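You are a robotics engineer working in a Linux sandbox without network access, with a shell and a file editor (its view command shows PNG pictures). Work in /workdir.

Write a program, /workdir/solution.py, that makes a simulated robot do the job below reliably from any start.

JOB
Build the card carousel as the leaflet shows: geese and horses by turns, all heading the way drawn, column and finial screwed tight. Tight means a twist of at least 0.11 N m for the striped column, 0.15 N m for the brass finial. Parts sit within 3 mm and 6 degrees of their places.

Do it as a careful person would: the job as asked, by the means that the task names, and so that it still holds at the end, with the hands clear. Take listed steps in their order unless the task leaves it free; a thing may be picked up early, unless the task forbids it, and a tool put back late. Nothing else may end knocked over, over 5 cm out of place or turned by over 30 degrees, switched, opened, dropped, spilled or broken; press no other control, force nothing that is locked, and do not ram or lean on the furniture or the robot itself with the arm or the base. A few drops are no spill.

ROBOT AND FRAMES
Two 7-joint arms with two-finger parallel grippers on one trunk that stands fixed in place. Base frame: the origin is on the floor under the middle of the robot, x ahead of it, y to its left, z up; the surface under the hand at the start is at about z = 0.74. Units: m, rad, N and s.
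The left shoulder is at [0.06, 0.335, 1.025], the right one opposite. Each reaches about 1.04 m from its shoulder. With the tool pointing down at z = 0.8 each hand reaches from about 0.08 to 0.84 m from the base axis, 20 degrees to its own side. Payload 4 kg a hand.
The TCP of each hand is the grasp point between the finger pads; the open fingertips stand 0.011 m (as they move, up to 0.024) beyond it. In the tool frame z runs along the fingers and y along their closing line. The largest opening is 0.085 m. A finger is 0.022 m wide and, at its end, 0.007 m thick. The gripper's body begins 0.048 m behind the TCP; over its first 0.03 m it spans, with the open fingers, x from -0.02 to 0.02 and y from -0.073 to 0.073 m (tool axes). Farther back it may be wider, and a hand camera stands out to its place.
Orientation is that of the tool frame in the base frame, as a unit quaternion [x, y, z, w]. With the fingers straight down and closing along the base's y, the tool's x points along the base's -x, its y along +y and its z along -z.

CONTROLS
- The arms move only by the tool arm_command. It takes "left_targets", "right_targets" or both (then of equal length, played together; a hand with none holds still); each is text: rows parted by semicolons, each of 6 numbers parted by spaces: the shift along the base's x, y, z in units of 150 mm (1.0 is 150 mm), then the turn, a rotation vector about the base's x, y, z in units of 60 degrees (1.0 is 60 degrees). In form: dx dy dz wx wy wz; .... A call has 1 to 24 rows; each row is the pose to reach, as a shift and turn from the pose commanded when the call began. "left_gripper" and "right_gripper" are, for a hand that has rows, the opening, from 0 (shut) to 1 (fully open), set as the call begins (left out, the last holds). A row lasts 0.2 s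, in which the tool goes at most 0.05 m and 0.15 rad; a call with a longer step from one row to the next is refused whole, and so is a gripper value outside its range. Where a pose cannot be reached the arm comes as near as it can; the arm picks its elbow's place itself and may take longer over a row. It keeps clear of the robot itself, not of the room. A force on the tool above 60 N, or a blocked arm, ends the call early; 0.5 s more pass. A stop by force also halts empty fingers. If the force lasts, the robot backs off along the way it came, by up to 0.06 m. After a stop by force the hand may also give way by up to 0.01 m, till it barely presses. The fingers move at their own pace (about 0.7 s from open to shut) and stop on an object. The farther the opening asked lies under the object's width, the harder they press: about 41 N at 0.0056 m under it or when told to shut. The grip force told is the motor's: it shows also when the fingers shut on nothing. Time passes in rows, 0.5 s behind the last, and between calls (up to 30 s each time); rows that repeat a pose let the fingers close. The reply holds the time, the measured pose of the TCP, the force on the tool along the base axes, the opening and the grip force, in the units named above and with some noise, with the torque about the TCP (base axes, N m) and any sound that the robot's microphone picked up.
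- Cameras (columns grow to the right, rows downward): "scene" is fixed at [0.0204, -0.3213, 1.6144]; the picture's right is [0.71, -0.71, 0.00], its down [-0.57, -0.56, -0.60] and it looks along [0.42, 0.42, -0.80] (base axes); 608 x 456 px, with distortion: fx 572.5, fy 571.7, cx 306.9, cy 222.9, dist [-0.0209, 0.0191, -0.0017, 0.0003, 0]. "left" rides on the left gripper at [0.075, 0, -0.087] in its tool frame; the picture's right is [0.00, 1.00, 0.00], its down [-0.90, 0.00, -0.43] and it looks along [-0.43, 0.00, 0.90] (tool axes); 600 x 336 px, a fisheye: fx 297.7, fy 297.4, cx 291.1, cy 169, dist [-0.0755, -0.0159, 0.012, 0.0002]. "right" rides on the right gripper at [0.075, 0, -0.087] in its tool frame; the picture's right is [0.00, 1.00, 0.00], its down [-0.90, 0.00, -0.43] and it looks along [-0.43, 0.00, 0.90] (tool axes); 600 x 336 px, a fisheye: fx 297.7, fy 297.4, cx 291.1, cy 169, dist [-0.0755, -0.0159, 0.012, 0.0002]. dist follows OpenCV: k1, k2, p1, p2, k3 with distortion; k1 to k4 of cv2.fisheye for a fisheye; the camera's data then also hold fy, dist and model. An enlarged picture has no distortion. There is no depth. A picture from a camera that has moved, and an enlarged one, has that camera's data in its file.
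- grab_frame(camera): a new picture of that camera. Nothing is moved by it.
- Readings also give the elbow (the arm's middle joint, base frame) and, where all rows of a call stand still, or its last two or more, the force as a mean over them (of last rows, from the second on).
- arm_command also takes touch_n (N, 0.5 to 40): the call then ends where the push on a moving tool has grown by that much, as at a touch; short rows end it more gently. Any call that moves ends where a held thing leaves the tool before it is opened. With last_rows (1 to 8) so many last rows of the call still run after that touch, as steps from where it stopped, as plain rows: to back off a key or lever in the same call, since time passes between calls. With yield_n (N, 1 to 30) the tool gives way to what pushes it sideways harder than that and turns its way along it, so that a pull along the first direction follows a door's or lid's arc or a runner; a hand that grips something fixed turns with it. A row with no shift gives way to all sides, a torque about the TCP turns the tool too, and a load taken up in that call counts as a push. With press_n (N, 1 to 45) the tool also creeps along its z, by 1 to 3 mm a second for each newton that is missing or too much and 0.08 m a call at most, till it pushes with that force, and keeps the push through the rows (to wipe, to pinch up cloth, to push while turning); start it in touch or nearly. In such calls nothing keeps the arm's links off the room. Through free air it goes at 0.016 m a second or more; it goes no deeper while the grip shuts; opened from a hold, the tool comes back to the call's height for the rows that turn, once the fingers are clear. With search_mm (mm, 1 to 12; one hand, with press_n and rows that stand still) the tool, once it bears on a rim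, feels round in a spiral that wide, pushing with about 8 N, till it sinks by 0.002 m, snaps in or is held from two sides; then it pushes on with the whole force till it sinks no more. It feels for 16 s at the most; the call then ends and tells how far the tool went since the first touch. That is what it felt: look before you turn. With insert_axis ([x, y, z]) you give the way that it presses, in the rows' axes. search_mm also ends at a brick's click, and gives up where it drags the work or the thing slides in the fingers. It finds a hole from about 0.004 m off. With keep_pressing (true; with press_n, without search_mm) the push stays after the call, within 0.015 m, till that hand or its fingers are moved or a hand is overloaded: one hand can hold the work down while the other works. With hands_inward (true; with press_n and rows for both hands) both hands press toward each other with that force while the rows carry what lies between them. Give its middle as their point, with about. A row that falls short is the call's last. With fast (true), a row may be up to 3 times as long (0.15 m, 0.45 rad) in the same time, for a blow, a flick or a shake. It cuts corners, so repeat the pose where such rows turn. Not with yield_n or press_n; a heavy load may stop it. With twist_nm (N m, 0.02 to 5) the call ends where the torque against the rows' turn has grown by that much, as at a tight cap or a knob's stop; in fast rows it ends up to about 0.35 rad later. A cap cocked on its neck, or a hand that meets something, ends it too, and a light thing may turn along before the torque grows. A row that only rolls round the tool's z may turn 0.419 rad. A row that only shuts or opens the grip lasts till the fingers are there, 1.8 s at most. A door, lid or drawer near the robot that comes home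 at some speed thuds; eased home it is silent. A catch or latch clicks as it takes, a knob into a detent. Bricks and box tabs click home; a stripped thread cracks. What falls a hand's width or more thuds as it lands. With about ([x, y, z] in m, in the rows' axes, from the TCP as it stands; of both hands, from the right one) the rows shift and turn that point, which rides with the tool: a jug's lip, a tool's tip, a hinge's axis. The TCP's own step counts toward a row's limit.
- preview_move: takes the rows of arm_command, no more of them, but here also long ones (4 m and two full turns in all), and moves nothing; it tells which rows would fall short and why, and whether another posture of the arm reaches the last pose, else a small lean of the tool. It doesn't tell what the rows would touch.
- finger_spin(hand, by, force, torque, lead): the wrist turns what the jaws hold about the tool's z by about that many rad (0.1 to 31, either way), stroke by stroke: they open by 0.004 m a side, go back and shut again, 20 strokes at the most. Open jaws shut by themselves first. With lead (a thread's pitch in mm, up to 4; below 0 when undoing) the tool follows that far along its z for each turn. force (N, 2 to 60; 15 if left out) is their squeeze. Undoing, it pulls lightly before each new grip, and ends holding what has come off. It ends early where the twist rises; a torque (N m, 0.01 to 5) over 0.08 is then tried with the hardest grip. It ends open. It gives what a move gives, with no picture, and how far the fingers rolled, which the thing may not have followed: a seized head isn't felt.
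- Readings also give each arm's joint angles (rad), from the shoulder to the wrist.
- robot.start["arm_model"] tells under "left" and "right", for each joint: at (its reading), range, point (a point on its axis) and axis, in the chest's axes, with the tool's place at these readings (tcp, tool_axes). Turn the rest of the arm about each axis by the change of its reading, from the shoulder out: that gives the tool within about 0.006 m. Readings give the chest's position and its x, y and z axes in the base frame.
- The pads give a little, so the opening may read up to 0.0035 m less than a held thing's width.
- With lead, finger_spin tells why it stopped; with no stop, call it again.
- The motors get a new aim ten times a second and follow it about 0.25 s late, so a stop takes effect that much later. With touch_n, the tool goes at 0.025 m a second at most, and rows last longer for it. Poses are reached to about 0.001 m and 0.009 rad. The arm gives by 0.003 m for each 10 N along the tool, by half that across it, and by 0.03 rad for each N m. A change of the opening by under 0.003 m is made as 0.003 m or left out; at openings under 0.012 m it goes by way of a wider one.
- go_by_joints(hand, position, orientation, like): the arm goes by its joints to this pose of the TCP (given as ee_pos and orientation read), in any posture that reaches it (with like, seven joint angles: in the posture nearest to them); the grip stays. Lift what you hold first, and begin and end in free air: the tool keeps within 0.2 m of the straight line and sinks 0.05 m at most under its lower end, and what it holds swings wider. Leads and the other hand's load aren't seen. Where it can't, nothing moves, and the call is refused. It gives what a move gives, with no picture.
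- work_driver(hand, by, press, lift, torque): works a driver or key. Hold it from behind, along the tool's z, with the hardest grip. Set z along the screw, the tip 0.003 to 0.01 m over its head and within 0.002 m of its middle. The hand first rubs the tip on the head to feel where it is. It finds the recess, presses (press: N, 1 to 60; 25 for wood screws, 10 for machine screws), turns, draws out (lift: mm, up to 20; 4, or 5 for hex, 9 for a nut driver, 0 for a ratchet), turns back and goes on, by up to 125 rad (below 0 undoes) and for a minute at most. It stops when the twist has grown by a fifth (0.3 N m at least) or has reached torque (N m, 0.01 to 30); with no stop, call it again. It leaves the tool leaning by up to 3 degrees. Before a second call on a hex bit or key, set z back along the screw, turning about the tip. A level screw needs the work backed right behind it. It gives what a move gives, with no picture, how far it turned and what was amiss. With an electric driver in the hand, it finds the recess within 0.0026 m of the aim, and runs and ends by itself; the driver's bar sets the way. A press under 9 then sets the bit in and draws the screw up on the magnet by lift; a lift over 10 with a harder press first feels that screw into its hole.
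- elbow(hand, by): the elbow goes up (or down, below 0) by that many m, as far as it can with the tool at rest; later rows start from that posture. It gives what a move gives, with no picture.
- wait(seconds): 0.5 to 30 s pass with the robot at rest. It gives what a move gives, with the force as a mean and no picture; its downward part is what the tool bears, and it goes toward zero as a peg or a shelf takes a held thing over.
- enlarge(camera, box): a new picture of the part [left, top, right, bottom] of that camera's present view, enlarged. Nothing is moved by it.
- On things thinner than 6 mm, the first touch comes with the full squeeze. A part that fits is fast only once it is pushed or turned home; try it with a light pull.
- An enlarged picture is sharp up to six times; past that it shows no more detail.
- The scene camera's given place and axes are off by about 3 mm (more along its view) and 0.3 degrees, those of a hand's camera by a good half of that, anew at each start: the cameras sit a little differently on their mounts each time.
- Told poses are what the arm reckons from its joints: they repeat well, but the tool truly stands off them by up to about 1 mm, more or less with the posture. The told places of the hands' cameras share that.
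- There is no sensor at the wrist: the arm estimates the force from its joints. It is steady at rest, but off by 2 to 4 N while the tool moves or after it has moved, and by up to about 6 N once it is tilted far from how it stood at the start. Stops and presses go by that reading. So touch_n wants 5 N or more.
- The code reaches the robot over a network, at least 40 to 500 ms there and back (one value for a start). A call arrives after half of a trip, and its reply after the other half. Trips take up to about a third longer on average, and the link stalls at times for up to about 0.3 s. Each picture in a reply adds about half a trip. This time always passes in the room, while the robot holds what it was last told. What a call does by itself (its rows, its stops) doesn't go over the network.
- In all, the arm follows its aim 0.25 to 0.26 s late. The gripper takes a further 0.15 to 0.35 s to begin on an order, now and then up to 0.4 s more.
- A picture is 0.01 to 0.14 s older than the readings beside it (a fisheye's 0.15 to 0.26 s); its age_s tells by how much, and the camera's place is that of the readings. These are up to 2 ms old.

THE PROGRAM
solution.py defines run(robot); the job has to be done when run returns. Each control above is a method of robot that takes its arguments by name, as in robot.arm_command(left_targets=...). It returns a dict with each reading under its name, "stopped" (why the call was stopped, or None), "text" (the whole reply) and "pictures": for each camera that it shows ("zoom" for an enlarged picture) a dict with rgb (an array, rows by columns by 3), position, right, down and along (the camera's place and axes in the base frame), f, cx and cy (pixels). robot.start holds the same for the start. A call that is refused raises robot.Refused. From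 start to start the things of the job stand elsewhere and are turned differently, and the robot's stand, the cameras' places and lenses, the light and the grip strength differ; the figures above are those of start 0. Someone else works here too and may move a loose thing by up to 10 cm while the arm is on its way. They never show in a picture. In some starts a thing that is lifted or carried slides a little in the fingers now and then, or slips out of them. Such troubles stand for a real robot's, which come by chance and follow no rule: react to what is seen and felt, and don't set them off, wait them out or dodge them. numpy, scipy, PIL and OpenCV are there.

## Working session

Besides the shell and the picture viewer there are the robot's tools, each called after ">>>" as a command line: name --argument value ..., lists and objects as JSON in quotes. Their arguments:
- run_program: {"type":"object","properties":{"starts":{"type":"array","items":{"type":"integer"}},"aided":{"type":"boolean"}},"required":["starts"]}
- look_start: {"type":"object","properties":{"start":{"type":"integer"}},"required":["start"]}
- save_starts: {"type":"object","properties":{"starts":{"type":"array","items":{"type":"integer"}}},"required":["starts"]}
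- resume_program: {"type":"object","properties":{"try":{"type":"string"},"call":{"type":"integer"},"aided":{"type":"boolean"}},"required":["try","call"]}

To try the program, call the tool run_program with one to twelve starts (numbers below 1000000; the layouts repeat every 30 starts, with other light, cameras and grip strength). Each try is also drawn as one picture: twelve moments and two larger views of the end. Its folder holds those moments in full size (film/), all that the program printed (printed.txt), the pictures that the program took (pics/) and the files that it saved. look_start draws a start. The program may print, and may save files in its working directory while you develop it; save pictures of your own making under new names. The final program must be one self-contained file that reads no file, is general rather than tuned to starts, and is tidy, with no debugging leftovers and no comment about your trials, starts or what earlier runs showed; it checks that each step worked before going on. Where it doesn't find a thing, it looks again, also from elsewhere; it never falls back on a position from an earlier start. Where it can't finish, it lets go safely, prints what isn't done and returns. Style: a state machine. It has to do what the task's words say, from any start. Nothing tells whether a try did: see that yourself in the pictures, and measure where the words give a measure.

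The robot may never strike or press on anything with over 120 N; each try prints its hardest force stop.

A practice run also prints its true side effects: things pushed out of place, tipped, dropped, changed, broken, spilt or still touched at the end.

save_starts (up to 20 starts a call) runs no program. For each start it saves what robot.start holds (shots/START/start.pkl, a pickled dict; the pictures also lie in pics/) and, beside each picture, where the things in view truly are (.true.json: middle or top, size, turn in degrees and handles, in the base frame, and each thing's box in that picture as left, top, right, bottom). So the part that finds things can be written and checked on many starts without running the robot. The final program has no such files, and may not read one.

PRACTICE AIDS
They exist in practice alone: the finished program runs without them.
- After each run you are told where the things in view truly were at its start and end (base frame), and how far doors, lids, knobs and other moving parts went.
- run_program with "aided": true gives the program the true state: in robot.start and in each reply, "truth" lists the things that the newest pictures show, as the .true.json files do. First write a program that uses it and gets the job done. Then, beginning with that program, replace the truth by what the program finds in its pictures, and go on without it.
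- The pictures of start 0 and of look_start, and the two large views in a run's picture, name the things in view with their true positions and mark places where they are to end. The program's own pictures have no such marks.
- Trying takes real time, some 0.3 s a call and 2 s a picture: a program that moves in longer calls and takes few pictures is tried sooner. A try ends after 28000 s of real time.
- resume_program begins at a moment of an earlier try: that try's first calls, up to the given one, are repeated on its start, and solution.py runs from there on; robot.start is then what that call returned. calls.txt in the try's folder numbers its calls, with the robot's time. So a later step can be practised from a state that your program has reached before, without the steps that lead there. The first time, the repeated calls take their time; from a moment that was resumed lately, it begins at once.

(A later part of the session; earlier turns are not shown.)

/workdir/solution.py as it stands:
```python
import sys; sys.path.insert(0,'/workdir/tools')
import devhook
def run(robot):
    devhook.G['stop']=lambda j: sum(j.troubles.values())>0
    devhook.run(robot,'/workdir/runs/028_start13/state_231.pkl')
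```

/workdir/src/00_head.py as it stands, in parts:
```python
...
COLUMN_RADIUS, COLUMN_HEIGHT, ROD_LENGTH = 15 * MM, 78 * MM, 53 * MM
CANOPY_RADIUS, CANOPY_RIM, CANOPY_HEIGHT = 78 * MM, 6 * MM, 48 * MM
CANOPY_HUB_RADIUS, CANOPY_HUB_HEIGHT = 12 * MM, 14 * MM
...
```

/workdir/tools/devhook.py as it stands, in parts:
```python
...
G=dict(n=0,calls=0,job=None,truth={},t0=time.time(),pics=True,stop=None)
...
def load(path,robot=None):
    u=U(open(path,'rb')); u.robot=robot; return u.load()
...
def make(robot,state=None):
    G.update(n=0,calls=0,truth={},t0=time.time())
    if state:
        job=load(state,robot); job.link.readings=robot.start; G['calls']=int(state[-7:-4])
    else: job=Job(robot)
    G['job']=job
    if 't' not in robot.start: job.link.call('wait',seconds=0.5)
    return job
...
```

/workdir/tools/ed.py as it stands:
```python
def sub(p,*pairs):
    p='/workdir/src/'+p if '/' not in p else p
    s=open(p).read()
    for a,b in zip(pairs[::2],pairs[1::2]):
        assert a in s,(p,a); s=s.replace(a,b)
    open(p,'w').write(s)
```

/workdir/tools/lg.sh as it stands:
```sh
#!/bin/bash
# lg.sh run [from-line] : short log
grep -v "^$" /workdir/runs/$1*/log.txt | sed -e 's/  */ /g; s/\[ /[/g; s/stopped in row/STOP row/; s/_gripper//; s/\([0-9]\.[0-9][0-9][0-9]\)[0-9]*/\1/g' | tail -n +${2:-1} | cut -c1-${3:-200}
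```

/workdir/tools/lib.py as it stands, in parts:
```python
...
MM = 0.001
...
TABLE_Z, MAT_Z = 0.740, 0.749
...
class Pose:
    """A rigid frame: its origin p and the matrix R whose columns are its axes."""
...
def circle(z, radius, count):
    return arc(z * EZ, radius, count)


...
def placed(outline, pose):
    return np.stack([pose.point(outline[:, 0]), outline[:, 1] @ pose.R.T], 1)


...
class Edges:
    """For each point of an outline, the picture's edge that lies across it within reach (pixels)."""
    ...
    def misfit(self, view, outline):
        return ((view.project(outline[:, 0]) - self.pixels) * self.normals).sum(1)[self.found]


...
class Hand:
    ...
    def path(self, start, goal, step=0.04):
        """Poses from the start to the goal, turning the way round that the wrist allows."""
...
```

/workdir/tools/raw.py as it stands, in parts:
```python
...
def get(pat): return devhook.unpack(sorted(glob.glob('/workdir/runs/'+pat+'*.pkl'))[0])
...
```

```bash
cd /workdir && cat src/50_job.py
```

```text
# ---------------------------------------------------------------- the job

class State(Enum):
    SURVEY = auto()
    CALIBRATE = auto()
    PICK = auto()
    RELAY = auto()
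    MOUNT = auto()
    SCREW = auto()
    CHECK = auto()
    RECOVER = auto()
    FINISH = auto()
    DONE = auto()


SURVEY_STATIONS = [(0.42, 0.17, 0), (0.42, 0.17, -25), (0.58, 0.17, -30), (0.50, 0.36, -25)]  # x, |y|, tilt
PROBES = millimetres((0, 0), (0, 0), (1.8, 0), (-1.8, 0), (0, 1.3), (0, -1.3), (3.5, 0), (-3.5, 0))
HOVER = 25 * MM
STROKE, SNUG, PRESS = 190 * DEG, 30 * DEG, 6.0
TROUBLES_PER_STEP = 6


class Job:
    def __init__(self, robot):
        self.link = Link(robot)
        self.hands = [Hand(self.link, side) for side in ("left", "right")]
        self.room = Room()
        self.planner = Planner(self.room)
        self.calibrated = False
        self.surveys = 0
        self.views = []   # of the last survey, each with the hand that took it
        self.step = 0
        self.part = None  # the part of this step, once it is chosen
        self.load = None
        self.troubles = Counter()
        self.state = State.SURVEY

    def run(self):
        while self.state is not State.DONE:
            try:
                self.state = getattr(self, self.state.name.lower())()
            except Trouble as trouble:
                print(f"{self.state.name}, step {self.step + 1}: {trouble}")
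                self.troubles[self.step] += 1
                self.state = State.RECOVER if self.troubles[self.step] < TROUBLES_PER_STEP else State.FINISH

    # ------------------------------------------------------------ states

    def survey(self):
        """Looks over the whole table."""
        self.views = self.overlook()
        self.read_views()
        return State.CALIBRATE if not self.calibrated else self.pending()

    def calibrate(self):
        """Looks at the base from all sides, to learn how each camera sits on its hand."""
        base = self.room.parts[0]
        for hand in self.hands:
            views, poses = [], []
            around = bearing(base.pose.p - SHOULDER[hand.side]) + hand.sense * degrees(40, 321, 56)
            for yaw, tilts in zip(around, 3 * [(0, -15), (25, 12, 0)]):
                choice = self.planner.viewpoint([hand], base.pose.point(BASE_HEIGHT * EZ), 0.05,
                                                yaws=yaw + degrees(-20, 21, 10), tilts=tilts)
                if choice:
                    self.travel(hand, choice[2])
                    views.append(hand.look(base.pose.point(BASE_HEIGHT * EZ), BASE_RADIUS + 12 * MM))
                    pose = slide(views[-1], base_shape, [base.pose], MM, millimetres((9, 0, 0), (0, 9, 0), (0, 0, 3)))
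                    poses.append(fit(views[-1], base_shape, pose, [3 * MM] * 3 + [0.3 * DEG] * 2 + [0])[0])
            if len(views) < 3:
                raise Trouble(f"the {hand.side} hand cannot look at the base from enough sides")
            self.room.move_carousel(Pose(at_height(hand.calibrate(views, base_shape, poses, MAT_Z).p, 0)))
        self.calibrated = True
        self.room.mat, self.room.holders = None, []
        self.read_views()
        return State.PICK

    def pick(self):
        """Finds the next part, and takes it with a grip that also suits its seat."""
        kind = STEPS[self.step]
        seen = [part for part in self.room.loose(kind) if part.pose]
        if not seen:
            raise Trouble(f"no loose {kind.name} is in sight")
        part = self.part = min(seen, key=lambda part: level_distance(part.pose.p, self.room.carousel.p))
        self.observe(part)
        direct = not part.lying and self.planner.transfer(self.hands, part, self.room.seats(kind))
        plan = direct or self.planner.transfer(self.hands, part, self.planner.way_stations(self.hands, part))
        if not plan:
            raise Trouble(f"no hand can get at the {kind.name}")
        _, hand, grip = plan
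        self.reach_for(hand, part, grip)
        self.take_hold(hand, kind)
        self.load = Load(hand, part, self.felt(hand, part), part.pose)
        self.rise(hand, HOVER, 4 * MM)
        return State.MOUNT if direct else State.RELAY

    def relay(self):
        """Sets the part down on the mat so that the next grip is a better one."""
        self.set_down(self.choose_place(self.planner.way_stations(self.hands, self.part)))
        return State.PICK

    def mount(self):
        """Puts the part in the hand onto the carousel."""
        hand, part, kind = self.load.hand, self.part, self.part.kind
        seat = self.choose_place(self.room.seats(kind))
        seat = self.sight(seat)
        depth, rest = kind.mouth - kind.seat, kind.seat + (THREAD_LENGTH if kind.twist else 0.0)
        self.travel(hand, seat.shifted((depth + HOVER) * EZ) @ self.load.held.inverse())
        for along, across in PROBES:
            seat = self.measure_load(seat)
            self.line_up(seat @ Pose([along, across, depth]))
            foot = self.lower_to(rest, kind in FIGURES)
            if foot.p[2] < (kind.mouth + rest) / 2:
                self.room.add_to_carousel(part, Pose(at_height(seat.p, rest), seat.R))
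                self.let_go()
                return State.SCREW if kind.twist else State.CHECK
            # The foot bears on the rim, which tells its true height.
            self.load.held = hand.pose.inverse() @ Pose(at_height(foot.p, kind.mouth), foot.R)
            self.rise(hand, HOVER, 4 * MM)
        raise Trouble(f"the {kind.name} does not go into its seat")

    def screw(self):
        """Turns the part clockwise, stroke by stroke, until it is tight."""
        part, kind = self.part, self.part.kind

        def effort(hand, grip):
            stroke = [(part.pose @ grip).turned(-angle * EZ, part.pose.p) for angle in np.linspace(0, STROKE + SNUG, 9)]
            return hand.effort(Pose.stack(stroke + [stroke[0].shifted(0.08 * EZ)])).max()

        choice = cheapest([(0.0, hand, grip) for hand in self.hands for _, grip in kind.grips], effort)
        if not choice:
            raise Trouble(f"no hand can turn the {kind.name}")
        _, hand, grip = choice
        self.reach_for(hand, part, grip)
        start = part.pose @ grip
        for _ in range(14):
            if self.stroke(hand, kind) > kind.twist:
                part.pose = Pose(at_height(part.pose.p, kind.seat), part.pose.R)
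                self.clear_of(hand, part)
                return State.CHECK
            hand.roll((start.yaw - hand.pose.yaw + 10 * DEG) % (2 * np.pi) - 10 * DEG, 0.4)
            hand.move(start)
        raise Trouble(f"the {kind.name} does not get tight")

    def check(self):
        """Looks whether the part sits in its place."""
        part, kind = self.part, self.part.kind
        hand = self.go_and_see(part)
        self.locate_carousel(hand.look(at_height(self.room.carousel.p, self.carousel_top()), CANOPY_RADIUS + 15 * MM))
        due = part.pose
        view = hand.look(part.middle, kind.size + 8 * MM)
        facing = Pose(due.p).spun(bearing(view.eye - due.p))
        leans = [due.turned(a * due.R[:, 0], due.point(5 * MM * EZ)) for a in degrees(-4, 5, 1)] if kind.foot else [due]
        pose = slide(view, kind.shape, leans, 0.5 * MM, (1.5 * MM * facing.R[:, 1], 5 * MM * EZ))
        pose, support = fit(view, kind.shape, pose, [0, MM, 2 * MM, DEG, DEG, 2 * DEG if kind.period else 0], facing)
        if support < 0.35 or np.linalg.norm(pose.p - due.p) > 3 * MM or pose.lean > 6 * DEG:
            raise Trouble(f"the {kind.name} does not sit in its place")
        self.step, self.part = self.step + 1, None
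        return State.PICK if self.step < len(STEPS) else State.FINISH

    def recover(self):
        """Frees the hands and looks at everything anew."""
        if self.load and not self.holds(self.load.hand, self.load.part.kind):
            self.load = None
        for hand in self.hands:
            if not (self.load and self.load.hand is hand) and hand.pose.p[2] < 1.0:
                hand.grip(max(hand.width, opening_for(STEPS[self.step])))
            self.rise(hand, min(0.1, 1.05 - hand.pose.p[2]))
        return State.SURVEY

    def finish(self):
        """Gives back what is still held, clears the hands and tells what is not done."""
        for action in (lambda: self.load and self.set_down(self.load.source), *(lambda h=h: self.park(h) for h in self.hands)):
            try:
                action()
            except Trouble as trouble:
                print(f"while clearing the hands: {trouble}")
        undone = [kind.name for kind in STEPS[self.step:]]
        print("Not done: " + ", ".join(undone) if undone else "The carousel is built.")
        return State.DONE

    def pending(self):
        """The state in which the present step goes on."""
        if self.load:
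            return State.RELAY if self.load.source.lean > 45 * DEG else State.MOUNT
        if self.part and self.part.mounted:
            return State.SCREW if self.part.kind.twist else State.CHECK
        return State.PICK

    # ------------------------------------------------------------ moving

    def park(self, hand):
        if np.linalg.norm(hand.pose.p - hand.rest.p) > 10 * MM:
            for pose in self.planner.route(hand, self.load, hand.rest):
                hand.move(pose)

    def travel(self, hand, goal):
        self.park(self.hands[hand is self.hands[0]])
        for pose in self.planner.route(hand, self.load, goal):
            hand.move(pose)

    @staticmethod
    def rise(hand, height, step=0.02):
        stopped = height > 0 and hand.shift(height * EZ, step)
        if stopped:
            raise Trouble(f"the {hand.side} hand was stopped on its way up: {stopped}")

    def clear_of(self, hand, part):
        self.rise(hand, part.top + HOVER - hand.pose.point(hand_surface(hand.width))[:, 2].min(), 0.012)

    def reach_for(self, hand, part, grip):
        """Brings the open fingers round the part, after a last look from above."""
        opening = opening_for(part.kind)
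        lowest = (part.pose @ grip).point(finger_surfaces(opening)[0])[:, 2].min()
        self.travel(hand, (part.pose @ grip).shifted((part.top + HOVER - lowest) * EZ))
        hand.grip(opening)
        self.measure(hand.look(part.middle, part.kind.size + 12 * MM), part, [part.pose], 5 * MM, bool(part.kind.foot))
        goal = part.pose @ grip
        hand.move(goal.shifted((part.top + 6 * MM - lowest) * EZ))
        if hand.shift(goal.p - hand.pose.p, 4 * MM, touch_n=10):
            raise Trouble(f"the fingers met something on their way down to the {part.kind.name}")

    @staticmethod
    def holds(hand, kind):
        return max(kind.width - 4 * MM, 1.5 * MM) < hand.width < kind.width + 3 * MM

    def take_hold(self, hand, kind):
        hand.grip(0.0)
        if not self.holds(hand, kind):
            raise Trouble(f"the fingers did not close on the {kind.name}")

    @staticmethod
    def felt(hand, part):
        """The part in the tool's frame, once the fingers have drawn it into their middle."""
        held = hand.pose.inverse() @ part.pose
        return held.shifted(-held.p[1] * EY) if not part.lying else held

    def load_pose(self):
        return self.load.hand.pose @ self.load.held

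    def choose_place(self, places):
        choice = places and self.planner.place(self.load.hand, self.part, self.load.held, places)
        if not choice:
            raise Trouble(f"the hand can reach no place for the {self.part.kind.name}")
        return choice[1]

    def line_up(self, mouth):
        """Brings the load's foot down to just above this pose, correcting its way as it goes."""
        hand = self.load.hand
        for _ in range(7):
            foot = hand.glance().tool @ self.load.held
            off, height = at_height(mouth.p - foot.p, 0), foot.p[2] - mouth.p[2]
            if height < 4.5 * MM and np.linalg.norm(off) < 0.6 * MM:
                return
            askew = turn_vector(mouth.R @ foot.R.T)
            askew = askew if np.linalg.norm(askew) > 0.7 * DEG else np.zeros(3)
            move = off + ((2.5 if 4.5 * MM < height < 12 * MM else 8) * MM - height) * EZ
            row = np.append(move - np.cross(askew, foot.p - hand.pose.p), askew)
            if hand.send([row * k / 4 for k in (1, 2, 3, 4, 4)], touch_n=9):
                return

    def lower_to(self, z, lightly=False):
        """Lowers the load's foot to this height, or until it bears on something; returns the load's pose.

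        Lightly, it ends a hair above that height: a push off the axis would rock the deck.
        """
        aim = z + (0.6 if lightly else -4) * MM
        for force in (6, 8):
            self.load.hand.shift((aim - self.load_pose().p[2]) * EZ, 1.3 * MM, touch_n=force)
            if not self.holds(self.load.hand, self.part.kind):
                raise Trouble(f"the {self.part.kind.name} has left the fingers")
            if self.load_pose().p[2] < z + 2 * MM:
                break
        return self.load_pose()

    def stroke(self, hand, kind):
        """Grips, turns clockwise and lets go; returns the twist that the fingers bore at the end.

        Pressing down keeps the base from turning along. A stop by twist turns the hand back a little,
        so a short slow turn follows it, in which the fingers slip if the part is tight.
        """
        self.take_hold(hand, kind)
        if hand.roll(-STROKE, 0.16, press_n=PRESS, twist_nm=0.25):
            hand.roll(-SNUG, 0.07, press_n=PRESS)
        loaded = hand.reading("ft_torque")[2]
        hand.grip(opening_for(kind))
        return loaded - hand.reading("ft_torque")[2]

    def let_go(self):
        hand, part, self.load = self.load.hand, self.load.part, None
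        hand.grip(opening_for(part.kind))
        self.clear_of(hand, part)

    def set_down(self, place):
        hand = self.load.hand
        self.travel(hand, place.shifted(HOVER * EZ) @ self.load.held.inverse())
        self.measure_load()
        hand.move(place.shifted(8 * MM * EZ) @ self.load.held.inverse())
        self.lower_to(place.p[2])
        self.load.part.pose = place
        self.let_go()

    # ------------------------------------------------------------ looking

    def overlook(self):
        """Whole pictures of the table from the free hands; each survey takes them from other places."""
        free = [hand for hand in self.hands if not (self.load and self.load.hand is hand)]
        elsewhere = 0.04 * min(self.surveys, 1) * heading(2.4 * self.surveys)
        self.surveys += 1
        views = []
        for hand in free:
            hand.grip(FULL_OPENING)
            sides = (hand.sense,) if len(free) == 2 else (hand.sense, -0.5 * hand.sense)
            for x, y, tilt in [(x, side * y, tilt) for side in sides for x, y, tilt in SURVEY_STATIONS]:
                poses = [Pose(elsewhere + [x, y, 1.12], tool_axes(np.pi + a, tilt * DEG)) @ Pose(-CAMERA.p)
                         for a in degrees(-60, 61, 15)]
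                choice = cheapest([(0.01 * abs(k - 4) ** 2, pose) for k, pose in enumerate(poses)], hand.effort)
                if choice:
                    self.travel(hand, choice[1])
                    views.append((hand, hand.glance()))
        return views

    def read_views(self):
        casts = {hand: colour_cast([view for other, view in self.views if other is hand]) for hand in dict(self.views)}
        for hand, view in self.views:
            view.set_mount(hand.mount_error)
        survey = Survey([view for _, view in self.views], [casts[hand] for hand, _ in self.views])
        self.room.read(survey, self.load and self.load.part)

    def go_and_see(self, part):
        """Brings a hand to where it has a good view of the part."""
        choice = self.planner.viewpoint(self.hands, part.middle, part.kind.size, part)
        if not choice:
            raise Trouble(f"no hand can look at the {part.kind.name}")
        _, hand, pose = choice
        self.travel(hand, pose)
        return hand

    def observe(self, part):
        """Measures a part that the survey has spotted."""
        kind, middle = part.kind, at_height(part.middle, 0)
        view = self.go_and_see(part).look(part.middle, kind.size + 20 * MM)
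        attitudes = kind.lying(4 * DEG, (MAT_Z, TABLE_Z)) if part.lying else kind.standing(kind.period / 45 or 1)
        self.measure(view, part, [pose.shifted(middle) for pose in attitudes], 10 * MM)

    def measure(self, view, part, guesses, span, edge_on=False):
        """Fits a part to the picture, within the span about one of the guesses.

        Of a flat part that is seen edge on, only the place and heading of its plane are measured.
        """
        kind = part.kind
        spans = [span * part.pose.R[:, 1]] if edge_on else [span * EX, span * EY]
        pose = slide(view, kind.shape, guesses, span / 7, spans)
        if kind.period:
            turns = [pose.spun(a) for a in degrees(-6, 7, 1.5)]
            pose = slide(view, kind.shape, turns, 0.4 * MM, [1.6 * MM * unit(way) for way in spans])
        if edge_on:
            frame, freedom = pose, [0, 3 * MM, 0, 0.5 * DEG, 0, 2 * DEG]
        elif part.lying:
            frame = Pose(pose.point(kind.middle)).spun(bearing(pose.R[:, 2]))
            freedom = [3 * MM] * 3 + [0, 4 * DEG, 4 * DEG]
        else:
            lean = 1.5 * DEG if kind is FLAG else 0.0
            frame, freedom = Pose(pose.p), [3 * MM, 3 * MM, 0, lean, lean, 4 * DEG if kind.period else 0]
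        pose, support = fit(view, kind.shape, pose, freedom, frame)
        if support < 0.45:
            raise Trouble(f"the {kind.name} is not where it was seen")
        part.pose = pose

    def carousel_top(self):
        return self.room.mounted(BASE, DECK, CANOPY)[-1].middle[2]

    def locate_carousel(self, view):
        """Measures where the carousel stands and how its deck is turned."""
        shape, pose = self.room.carousel_shape(), self.room.carousel
        slots_shown = self.room.mounted(DECK) and not self.room.mounted(CANOPY)
        pose = slide(view, shape, [pose], MM, (9 * MM * EX, 9 * MM * EY))
        if slots_shown:
            pose = slide(view, shape, [pose.spun(a) for a in degrees(-29, 30, 1)], MM, (MM * EX, MM * EY))
        pose, support = fit(view, shape, pose, [2 * MM, 2 * MM, 0, 0, 0, 2 * DEG if slots_shown else 0])
        if support < 0.25:
            raise Trouble("the carousel is not where it was seen")
        self.room.move_carousel(pose)

    def sight(self, seat):
        """Looks past the load at the carousel; returns where the seat is now."""
        hand, kind, before = self.load.hand, self.part.kind, self.room.carousel
        mouth = at_height(before.p, kind.mouth)
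        choice = self.planner.sighting(self.load, (seat @ self.load.held.inverse()).R, mouth)
        if not choice:
            raise Trouble(f"the carousel cannot be seen past the {kind.name}")
        self.travel(hand, choice[1])
        self.locate_carousel(self.look_past_load(mouth, CANOPY_RADIUS + 15 * MM))
        if kind in FIGURES:
            return self.room.carousel @ before.inverse() @ seat
        seat = seat.shifted(self.room.carousel.p - before.p)
        return self.measure_mouth(self.look_past_load(at_height(seat.p, kind.mouth), 20 * MM), seat)

    def look_past_load(self, point, radius):
        view = self.load.hand.look(point, radius)
        view.blind((view.tool @ self.load.held).point(self.part.kind.surface))
        return view

    def measure_mouth(self, view, seat):
        """Corrects the seat by the shaft's tip, hole or slot that the load must meet."""
        kind = self.part.kind
        mouth = Pose(at_height(seat.p, kind.mouth), seat.R)
        guess = slide(view, kind.socket, [mouth], 0.4 * MM, (1.6 * MM * EX, 1.6 * MM * EY))
        pose, support = fit(view, kind.socket, guess, [MM, MM, 0, 0, 0, 0])
        return seat.shifted(pose.p - mouth.p) if support > 0.5 else seat

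    def measure_load(self, seat=None):
        """Measures how the load sits in the fingers; returns the seat, corrected if it is seen as well."""
        hand, kind = self.load.hand, self.part.kind
        if kind.foot and seat:
            view = hand.look(self.load_pose().p - 8 * MM * EZ, 25 * MM)
            seat = self.measure_mouth(view, seat)
            guess = view.tool @ self.load.held
            along, across = guess.R[:, 0], guess.R[:, 1]
            pose = slide(view, kind.foot, [guess], 0.25 * MM, (12 * MM * along, 2.5 * MM * across), kind.beyond_foot)
            pose, support = fit(view, kind.foot, pose, [0.5 * MM, 0.5 * MM, 0, 0, 0, 0], pose)
        else:
            view = hand.look(self.load_pose().point(kind.middle), kind.size + 10 * MM)
            x, _, z = view.tool.R.T
            pose = slide(view, kind.shape, [view.tool @ self.load.held], MM, (4 * MM * x, 8 * MM * z))
            pose, support = fit(view, kind.shape, pose, [3 * MM, 0.4 * MM, MM, 0.3 * DEG, 2 * DEG, 0], view.tool)
        if support < 0.3:
            raise Trouble(f"the {kind.name} is not seen in the fingers")
        self.load.held = view.tool.inverse() @ pose
        return seat


def run(robot):
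    Job(robot).run()
```

```bash
cd /workdir && cat tools/devhook.py && ls runs/029* && tools/lg.sh 029 | tail -40
```

```text
# development wrapper: logs, overlays, resume.  solution.py = "import devhook; run=devhook.run"
import sys,os,pickle,time,glob,io
sys.path.insert(0,'/workdir/tools')
import lib
from lib import *
np.set_printoptions(precision=1,suppress=True,linewidth=200)
KINDS={k.name:k for k in [BASE]+STEPS}
G=dict(n=0,calls=0,job=None,truth={},t0=time.time(),pics=True,stop=None)
def log(*a):
    with open('log.txt','a') as f: print('[%d %.0fs]'%(G['calls'],time.time()-G['t0']),*a,file=f)
class P(pickle.Pickler):
    def persistent_id(s,o):
        if isinstance(o,Kind): return ('kind',o.name)
        if G['job'] is not None and o is G['job'].link.robot: return ('robot',0)
class U(pickle.Unpickler):
    def persistent_load(s,i): return KINDS[i[1]] if i[0]=='kind' else s.robot
def load(path,robot=None):
    u=U(open(path,'rb')); u.robot=robot; return u.load()
def dump(o,path): P(open(path,'wb')).dump(o)
def draw(v,shape,pose,name):
    im=np.nan_to_num(getattr(v,'raw',v.rgb)).astype(float); im[np.isnan(v.rgb[...,0])]*=[.6,.6,1.5]
    im=(255*(im.clip(0,255)/255)**.75).astype(np.uint8)[...,::-1].copy()
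    if shape is not None:
        for u in v.project(seen_outline(shape,pose,v)[:,0]): cv2.circle(im,tuple(int(x) for x in np.round(u*8).clip(-1e5,1e5)),9,(255,0,255),-1,cv2.LINE_AA,3)
    cv2.imwrite(name+'.jpg',im,[1,88])
def install():
    fit0,call0,view0,slide0=lib.fit,Link.call,View.__init__,lib.slide
    def vinit(s,*a): view0(s,*a); s.raw=s.rgb.astype(np.uint8)
    def slide(view,shape,poses,*a,**k):
        p=slide0(view,shape,poses,*a,**k); G.setdefault('first',min(poses,key=lambda q:turn_between(q,p)+np.linalg.norm(q.p-p.p))); return p
    def fit(view,shape,pose,freedom,frame=None):
        p,s=fit0(view,shape,pose,freedom,frame); G['n']+=1; j=G['job']; who=sys._getframe(1).f_code.co_name
        f=G.pop('first',pose)
        kind=STEPS[min(j.step,len(STEPS)-1)].name; name='f%03d_%s_%s'%(G['n'],kind,who)
        log('  ',name,'sup %.2f'%s,'p',p.p*1000,'d',(p.p-f.p)*1000,'loc',(p.p-f.p)@f.R*1000,'rot',turn_vector(p.R@f.R.T)/DEG)
        if G['pics']:
            draw(view,shape,p,name); v=View.__new__(View); v.__dict__.update(view.__dict__); v.nan=np.packbits(np.isnan(v.rgb[...,0])); v.rgb=None; v.raw=cv2.imencode('.png',v.raw)[1]
            pickle.dump((v,f,p),open(name+'.pkl','wb'))
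        return p,s
    def call(s,control,**a):
        G['calls']+=1; r=call0(s,control,**a)
        G['last']=r.get('truth') or G.get('last',[])
        for t in r.get('truth') or []: G['truth'].setdefault(t['name'],[]).append((G['calls'],t))
        side='left' if 'left_targets' in a else 'right' if 'right_targets' in a else None
        opts={k:v for k,v in a.items() if 'targets' not in k}
        extra=[l for l in r['text'].split('\n') if l and not l.startswith(('t:','left_','right_','chest','left joints','right joints'))] if side else []
        if side and (opts or r['stopped'] or extra):
            log('     ',side[0],opts,'p',np.array(r[side+'_ee_pos'])*1000,'F',np.array(r[side+'_ft_force']),'Tz %.2f'%r[side+'_ft_torque'][2],'w %.1f g %.0f'%(r[side+'_width']*1000,r[side+'_grasp_force']),(r['stopped'] or '')[:90],[e[:100] for e in extra if not e.startswith('stopped')] or '')
        if control=='grab_frame' and G['job'].load:
            j=G['job']; h=j.load.hand; v=View(r['pictures'][a['camera']],h.mount_error)
            log('      glance foot',((v.tool@j.load.held).p*1000).round(2).tolist(),'bias',(v.tool@j.load.held).p*1000-j.load_pose().p*1000)
        return r
    lib.fit,Link.call,View.__init__,lib.slide=fit,call,vinit,slide
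    for st in State:
        if st is State.DONE: continue
        def wrapped(s,f=getattr(Job,st.name.lower()),st=st):
            log('==',st.name,STEPS[min(s.step,len(STEPS)-1)].name,s.step,'t=%.0f'%s.link.readings['t'])
            if st in (State.PICK,State.FINISH) and s.step and G['truth']:
                log('   truth',[(t['name'][9:12],round(t['centre'][2]*1000),t['tilt']) for t in G['last'] if t['name'][9:12] in('goo','hor','dec') and level_distance(t['centre'],s.room.carousel.p)<.07])
            if G['stop'] and G['stop'](s): return State.DONE
            views=s.__dict__.get('views'); s.views=None if s.calibrated else views; rd=s.link.readings; s.link.readings=None
            dump(s,'state_%03d.pkl'%G['calls']); s.views=views; s.link.readings=rd
            try: return f(s)
            except Trouble as t: log('!! TROUBLE',t); raise
        setattr(Job,st.name.lower(),wrapped)
    rv=Job.read_views
    def read_views(s):
        if G['pics']: pickle.dump([(h.side,v.raw,{k:x for k,x in v.__dict__.items() if k not in('rgb','raw')}) for h,v in s.views],open('views%d.pkl'%s.surveys,'wb'))
        rv(s); log('   mat',s.room.mat.p*1000,round(s.room.mat.yaw/DEG),'leaflet',s.room.leaflet.p*1000,round(s.room.leaflet.yaw/DEG),'; '.join('%s %s'%(p.kind.name,(p.middle*1000).round() if p.pose else None) for p in s.room.parts if not p.mounted or p.kind is BASE))
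    Job.read_views=read_views
    tr=Planner.transfer
    def transfer(s,hands,part,places):
        r=tr(s,hands,part,places)
        if r: t=part.pose@r[2]; log('   plan %.2f'%r[0],r[1].side,'z',t.R[:,2].round(2).tolist(),'x',t.R[:,0].round(2).tolist())
        return r
    Planner.transfer=transfer
install()
def make(robot,state=None):
    G.update(n=0,calls=0,truth={},t0=time.time())
    if state:
        job=load(state,robot); job.link.readings=robot.start; G['calls']=int(state[-7:-4])
    else: job=Job(robot)
    G['job']=job
    if 't' not in robot.start: job.link.call('wait',seconds=0.5)
    return job
def run(robot,state=None): make(robot,state).run()
def unpack(path):
    v,f,p=pickle.load(open(path,'rb')); v.raw=cv2.imdecode(v.raw,1); v.rgb=v.raw.astype(np.float32)
    v.rgb[np.unpackbits(v.nan)[:v.rgb[...,0].size].reshape(v.rgb.shape[:2])>0]=np.nan; return v,f,p
calls.txt
f001_goose_measure.jpg
f001_goose_measure.pkl
f002_goose_measure.jpg
f002_goose_measure.pkl
f003_goose_locate_carousel.jpg
f003_goose_locate_carousel.pkl
f004_goose_measure_mouth.jpg
f004_goose_measure_mouth.pkl
f005_goose_measure_load.jpg
f005_goose_measure_load.pkl
f006_goose_locate_carousel.jpg
f006_goose_locate_carousel.pkl
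f007_goose_check.jpg
f007_goose_check.pkl
f008_horse_measure.jpg
f008_horse_measure.pkl
f009_horse_measure.jpg
f009_horse_measure.pkl
f010_horse_locate_carousel.jpg
f010_horse_locate_carousel.pkl
f011_horse_measure_mouth.jpg
f011_horse_measure_mouth.pkl
f012_horse_measure_load.jpg
f012_horse_measure_load.pkl
f013_horse_locate_carousel.jpg
f013_horse_locate_carousel.pkl
f014_horse_check.jpg
f014_horse_check.pkl
f015_horse_measure.jpg
f015_horse_measure.pkl
f016_horse_measure.jpg
f016_horse_measure.pkl
film
film.png
log.txt
pics
printed.txt
solution.py
state_231.pkl
state_241.pkl
state_255.pkl
state_258.pkl
state_267.pkl
state_287.pkl
state_291.pkl
[255 43s] == CHECK goose 5 t=490
[257 45s] f006_goose_locate_carousel sup 0.54 p [467.4 -116.4 0. ] d [0.8 0.4 0. ] loc [0.7 0.5 0. ] rot [0. 0. -0.1]
[258 46s] f007_goose_check sup 0.79 p [483.5 -165.8 773. ] d [-0.3 -0.3 -0.4] loc [-0.3 -0.2 -0.4] rot [-0.1 -0.5 0. ]
[258 46s] == PICK horse 6 t=493
[258 46s] truth [('dec', 786, 0), ('goo', 824, 0), ('goo', 824, 1), ('goo', 824, 1)]
[260 48s] f008_horse_measure sup 0.76 p [522.6 -275.1 750.4] d [-0.4 -0.1 0. ] loc [0.1 -0.4 0. ] rot [0. 0. -3.]
[260 48s] plan 0.38 right z [-0.01, -0.57, -0.82] x [0.01, 0.82, -0.57]
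[262 51s] r {'right': 0.2} p [523.1 -271. 903. ] F [2.3 1.8 2. ] Tz -0.19 w 16.8 g 0 
[263 52s] f009_horse_measure sup 0.73 p [522.5 -275.1 750.4] d [-0.2 0. 0. ] loc [0. -0.2 0. ] rot [0. 0. 0.9]
[265 54s] r {'touch_n': 10} p [522.4 -271.5 852.5] F [2.2 2.9 1.1] Tz -0.12 w 16.8 g 0 
[266 56s] r {'right': 0.0} p [522.4 -271.5 852.7] F [2. 2.8 1.4] Tz -0.12 w 2.9 g 15 
[267 60s] == MOUNT horse 6 t=510
[271 67s] f010_horse_locate_carousel sup 0.67 p [466.9 -116.1 0. ] d [-0.4 0.3 0. ] loc [-0.5 0.2 0. ] rot [0. 0. -0.2]
[275 73s] f011_horse_measure_mouth sup 1.00 p [432.7 -154.7 783. ] d [0.5 0.1 0. ] loc [0.3 0.4 0. ] rot [0. 0. 0.]
[275 73s] f012_horse_measure_load sup 1.00 p [432.6 -153.9 808.4] d [-0.1 0.2 -0. ] loc [-0.2 0.1 0. ] rot [-0. 0. 0.]
[276 73s] glance foot [432.52, -153.96, 808.42] bias [0.3 -0.1 -0.2]
[277 75s] r {'touch_n': 9} p [430. -152.6 893.2] F [1.2 2.3 1.8] Tz -0.24 w 2.9 g 15 
[278 76s] glance foot [433.43, -155.14, 790.91] bias [0.5 -0.5 0. ]
[279 77s] r {'touch_n': 9} p [428.3 -152.2 887.8] F [2.3 2.8 1.3] Tz -0.34 w 2.9 g 15 
[280 78s] glance foot [431.64, -154.27, 785.64] bias [0.4 0. 0.1]
[281 79s] r {'touch_n': 9} p [430.4 -152.7 893.2] F [1.2 1.6 1.3] Tz -0.22 w 2.9 g 15 
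[282 80s] glance foot [433.35, -155.37, 790.95] bias [0.1 -0.6 0. ]
[283 82s] r {'touch_n': 9} p [428.9 -152.2 887.9] F [0.8 2.4 1.9] Tz -0.19 w 2.9 g 15 
[284 83s] glance foot [432.19, -154.46, 785.4] bias [0.4 -0.2 -0.2]
[285 86s] r {'touch_n': 6} p [429.1 -151.7 875.7] F [1. 1.6 2.4] Tz -0.19 w 2.9 g 15 
[286 89s] r {'right': 0.2} p [429.2 -151.7 875.8] F [0.9 1.5 2.5] Tz -0.19 w 16.8 g 0 
[287 91s] == CHECK horse 6 t=537
[290 97s] f013_horse_locate_carousel sup 0.53 p [467.5 -116.7 0. ] d [0.6 -0.6 0. ] loc [0.7 -0.5 0. ] rot [0. 0. -1.9]
[291 98s] f014_horse_check sup 0.72 p [431.8 -154.2 773.2] d [-0.2 0. -0.2] loc [-0.2 -0.1 -0.2] rot [0.2 -0.3 2. ]
[291 98s] == PICK horse 7 t=547
[291 98s] truth [('dec', 786, 0), ('goo', 824, 0), ('goo', 824, 0), ('hor', 824, 0), ('goo', 824, 0)]
[293 101s] f015_horse_measure sup 0.80 p [442.3 -349.9 750.4] d [-0.7 -0.9 0. ] loc [0.8 -0.7 0. ] rot [0. 0. -2.9]
[293 101s] plan 0.40 right z [-0.01, -0.57, -0.82] x [0.01, 0.82, -0.57]
[295 104s] r {'right': 0.2} p [442.6 -345.9 903.5] F [2.8 2.2 2.1] Tz -0.17 w 16.8 g 0 
[296 105s] f016_horse_measure sup 0.79 p [442. -349.9 750.4] d [-0.4 0. 0. ] loc [0. -0.4 0. ] rot [-0. -0. 0.7]
[298 107s] r {'touch_n': 10} p [441.9 -345.7 852.5] F [1.7 0.3 2.9] Tz -0.17 w 16.8 g 0 
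[299 109s] r {'right': 0.0} p [442. -345.9 852.8] F [1.8 0.2 3.2] Tz -0.17 w 2.9 g 15 
[300 113s] r {} p [442.2 -346.5 877.8] F [0.4 2. 1.1] Tz -0.06 w 0.0 g 16 STOP row 7 (right hand): the held thing left the tool; the commanded pose is now the 
[300 113s] !! TROUBLE the right hand was stopped on its way up: STOP row 7 (right hand): the held thing left the tool; the commanded pose is now the measured one
[300 113s] == RECOVER horse 7 t=567
```

```bash
cd /workdir && cat > tools/sol.sh <<'EOF'
#!/bin/bash
# sol.sh [state.pkl] [stop expr] [statement on job j]  -> dev stub
cd /workdir; bash tools/build.sh
S=${1:+\'/workdir/runs/$1\'}
cat > solution.py <<F
import sys; sys.path.insert(0,'/workdir/tools')
import devhook
from lib import *
def run(robot):
    devhook.G['stop']=lambda j: ${2:-sum(j.troubles.values())>0}
    j=devhook.make(robot,${S:-None})
    ${3:-pass}
    j.run()
F
EOF
tools/sol.sh 029_start13/state_291.pkl "" "j.step=9"; cat solution.py; cat tools/build.sh; nproc; free -g
```

```text
import sys; sys.path.insert(0,'/workdir/tools')
import devhook
from lib import *
def run(robot):
    devhook.G['stop']=lambda j: sum(j.troubles.values())>0
    j=devhook.make(robot,'/workdir/runs/029_start13/state_291.pkl')
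    j.step=9
    j.run()
#!/bin/bash
# build.sh -> lib.py (all of src/)
cd /workdir; cat src/*.py > tools/lib.py; python3 -c "import sys; sys.path.insert(0,'tools'); import lib"
2
               total        used        free      shared  buff/cache   available
Mem:               3           0           3           0           0           3
Swap:              0           0           0
```

>>> resume_program --try "029_start13" --call 291 --aided true

```text
start 13: the program ran to its end; ended at 554 s after 4 calls; force stops 0; side effects: none; picture: runs/030_start13/film.png
truly, at the start (base frame, m): carousel base middle [0.467, -0.12, 0.78], turned -90.0 degrees; plastic washer middle [0.302, 0.016, 0.759], turned -90.0 degrees; carousel deck middle [0.289, 0.139, 0.762], turned -161.0 degrees; carousel goose middle [0.441, -0.275, 0.801], turned -90.0 degrees; carousel horse middle [0.441, -0.35, 0.801], turned -90.0 degrees; carousel goose middle [0.521, -0.425, 0.801], turned -90.0 degrees; carousel horse middle [0.521, -0.275, 0.801], turned -90.0 degrees; carousel goose middle [0.521, -0.35, 0.801], turned -90.0 degrees; carousel horse middle [0.441, -0.425, 0.801], turned -90.0 degrees; striped canopy middle [0.495, 0.145, 0.773], turned -90.0 degrees; pennant flag middle [0.331, -0.372, 0.777], turned -90.0 degrees; striped column middle [0.507, 0.015, 0.814], turned -90.0 degrees; brass finial middle [0.325, -0.162, 0.762], turned 128.0 degrees; carousel project board middle [0.412, -0.12, 0.751], turned -90.0 degrees; carousel leaflet middle [0.757, -0.12, 0.873], turned -88.0 degrees; scalloped mount middle [0.573, -0.665, 0.799], turned -90.0 degrees
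truly, at the end (base frame, m): carousel base middle [0.467, -0.117, 0.78], turned -90.0 degrees; carousel deck middle [0.467, -0.116, 0.786], turned -103.0 degrees; carousel goose middle [0.504, -0.076, 0.824], turned 137.0 degrees; carousel horse middle [0.441, -0.35, 0.801], turned -90.0 degrees; carousel goose middle [0.482, -0.166, 0.824], turned 17.0 degrees; carousel horse middle [0.432, -0.154, 0.824], turned -43.0 degrees; carousel goose middle [0.419, -0.106, 0.824], turned -103.0 degrees; carousel horse middle [0.441, -0.425, 0.801], turned -90.0 degrees; striped canopy middle [0.495, 0.145, 0.773], turned -90.0 degrees; pennant flag middle [0.331, -0.372, 0.777], turned -90.0 degrees; striped column middle [0.467, -0.117, 0.865], turned 15.0 degrees; brass finial middle [0.325, -0.162, 0.762], turned 128.0 degrees; carousel project board middle [0.412, -0.119, 0.751], turned -90.0 degrees; carousel leaflet middle [0.757, -0.12, 0.873], turned -88.0 degrees
PICK, step 10: the canopy is not where it was seen
```

```bash
cd /workdir && tools/lg.sh 030; ls runs/030*/
```

```text
[291 0s] == PICK canopy 9 t=548
[295 4s] f001_canopy_measure sup 0.37 p [495.7 146.4 749. ] d [-1.3 -2.6 0. ] loc [-1.3 -2.6 0. ] rot [0. 0. 0.]
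[295 4s] !! TROUBLE the canopy is not where it was seen
[295 4s] == RECOVER canopy 9 t=554
calls.txt
f001_canopy_measure.jpg
f001_canopy_measure.pkl
film
film.png
log.txt
pics
printed.txt
solution.py
state_291.pkl
```

View /workdir/runs/030_start13/f001_canopy_measure.jpg

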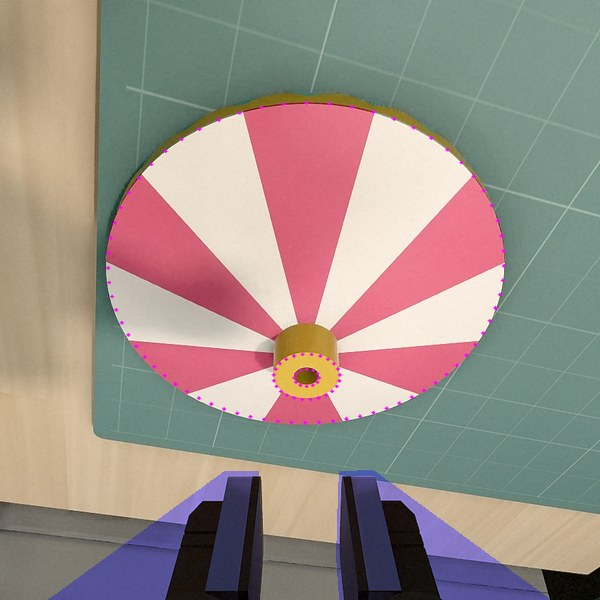

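```bash
cd /workdir && cat tools/raw.py; cat > /tmp/c1.py <<'EOF'
import sys; sys.path.insert(0,'/workdir/tools')
from raw import *
v,f,p=get('030*/f001')
print(v.eye, p.p)
def shp(x):
    return np.concatenate([circle(x[2],x[3],90),circle(x[4],x[5],30),circle(x[4],x[6],16)])
x=np.array([p.p[0],p.p[1],8*MM,78*MM,48*MM,12*MM,4.5*MM])
for reach in (4,3,2,2):
    e=Edges(v,placed(shp(x),Pose([x[0],x[1],MAT_Z])),reach)
    def r(y):
        y=y*MM
        return np.append(e.misfit(v,placed(shp(y),Pose([y[0],y[1],MAT_Z]))),[(y[4]-48*MM)/MM*5])
    s=least_squares(r,x/MM,loss='cauchy',f_scale=.5); x=s.x*MM
    print(x/MM,np.mean(np.abs(s.fun)<.9))
EOF
python3 /tmp/c1.py; python3 - <<'EOF'
import json,glob
for t in json.load(open(glob.glob('/workdir/shots/13/**/*scene*.true.json',recursive=True)[0])):
    if 'canopy' in str(t) or 'finial' in str(t) or 'flag' in str(t): print(t)
EOF
```

```text
# plain (unhooked) copy of the library + helpers
import sys,importlib.util; sys.path.insert(0,'/workdir/tools')
import devhook,glob
from lib import *
sp=importlib.util.spec_from_file_location('l2','/workdir/tools/lib.py'); l2=importlib.util.module_from_spec(sp); sys.modules['l2']=l2; sp.loader.exec_module(l2)
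fit,slide=l2.fit,l2.slide
def get(pat): return devhook.unpack(sorted(glob.glob('/workdir/runs/'+pat+'*.pkl'))[0])
def plane(v,pose,xr,zr,y,s=10,outline=None):
    x,z=np.meshgrid(np.arange(xr[0],xr[1],1/s),np.arange(zr[1],zr[0],-1/s))
    im=np.nan_to_num(v.sample(v.project(pose.point(np.stack([x,0*x+y,z],-1)*MM)),v.raw.astype(np.float32)))
    im=(255*(im/255)**.75).astype(np.uint8)[...,::-1].copy()
    for c in outline or []:
        cv2.polylines(im,[np.round(np.stack([(c[:,0]/MM-xr[0])*s,(zr[1]-c[:,2]/MM)*s],1)).astype(np.int32)],False,(255,0,255),1,cv2.LINE_AA)
    for k in range(int(zr[0])//10*10,int(zr[1]),10): cv2.putText(im,str(k),(0,int((zr[1]-k)*s)),0,.4,(0,0,255)); cv2.line(im,(0,int((zr[1]-k)*s)),(30,int((zr[1]-k)*s)),(0,0,255))
    return im
[ 0.5 -0.   0.9] [0.5 0.1 0.7]
[496.2 145.6   8.1  77.8  48.   12.    4.4] 1.0
[496.2 145.6   8.1  77.8  48.   12.    4.4] 0.9927007299270073
[496.2 145.6   8.1  77.8  48.   12.    4.4] 0.9927007299270073
[496.2 145.6   8.1  77.8  48.   12.    4.4] 0.9927007299270073
```

```bash
cd /workdir && python3 - <<'EOF'
import sys; sys.path.insert(0,'tools')
from ed import sub
sub('00_head.py','78 * MM, 6 * MM, 48 * MM','77.8 * MM, 8 * MM, 48 * MM')
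EOF
tools/sol.sh 029_start13/state_291.pkl "" "j.step=9"
```

```text
(no output)
```

>>> resume_program --try "029_start13" --call 291 --aided true

```text
start 13: the program ran to its end; ended at 825 s after 138 calls; force stops 0; side effects: none; picture: runs/031_start13/film.png
truly, at the start (base frame, m): carousel base middle [0.467, -0.12, 0.78], turned -90.0 degrees; plastic washer middle [0.302, 0.016, 0.759], turned -90.0 degrees; carousel deck middle [0.289, 0.139, 0.762], turned -161.0 degrees; carousel goose middle [0.441, -0.275, 0.801], turned -90.0 degrees; carousel horse middle [0.441, -0.35, 0.801], turned -90.0 degrees; carousel goose middle [0.521, -0.425, 0.801], turned -90.0 degrees; carousel horse middle [0.521, -0.275, 0.801], turned -90.0 degrees; carousel goose middle [0.521, -0.35, 0.801], turned -90.0 degrees; carousel horse middle [0.441, -0.425, 0.801], turned -90.0 degrees; striped canopy middle [0.495, 0.145, 0.773], turned -90.0 degrees; pennant flag middle [0.331, -0.372, 0.777], turned -90.0 degrees; striped column middle [0.507, 0.015, 0.814], turned -90.0 degrees; brass finial middle [0.325, -0.162, 0.762], turned 128.0 degrees; carousel project board middle [0.412, -0.12, 0.751], turned -90.0 degrees; carousel leaflet middle [0.757, -0.12, 0.873], turned -88.0 degrees; scalloped mount middle [0.573, -0.665, 0.799], turned -90.0 degrees
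truly, at the end (base frame, m): carousel base middle [0.468, -0.116, 0.78], turned -91.0 degrees; carousel deck middle [0.468, -0.116, 0.786], turned -104.0 degrees; carousel horse middle [0.441, -0.35, 0.801], turned -90.0 degrees; carousel goose middle [0.482, -0.166, 0.824], turned 16.0 degrees; carousel horse middle [0.432, -0.153, 0.824], turned -44.0 degrees; carousel goose middle [0.421, -0.104, 0.824], turned -104.0 degrees; carousel horse middle [0.441, -0.425, 0.801], turned -90.0 degrees; striped canopy middle [0.467, -0.116, 0.896], turned -152.0 degrees; pennant flag middle [0.468, -0.128, 0.962], turned -89.0 degrees; brass finial middle [0.468, -0.116, 0.933], turned 160.0 degrees; tree layer middle [0.526, -0.665, 0.799], turned -90.0 degrees; battery light bar middle [0.479, -0.665, 0.757], turned -90.0 degrees; scalloped mount middle [0.573, -0.665, 0.799], turned -90.0 degrees
The carousel is built.
```

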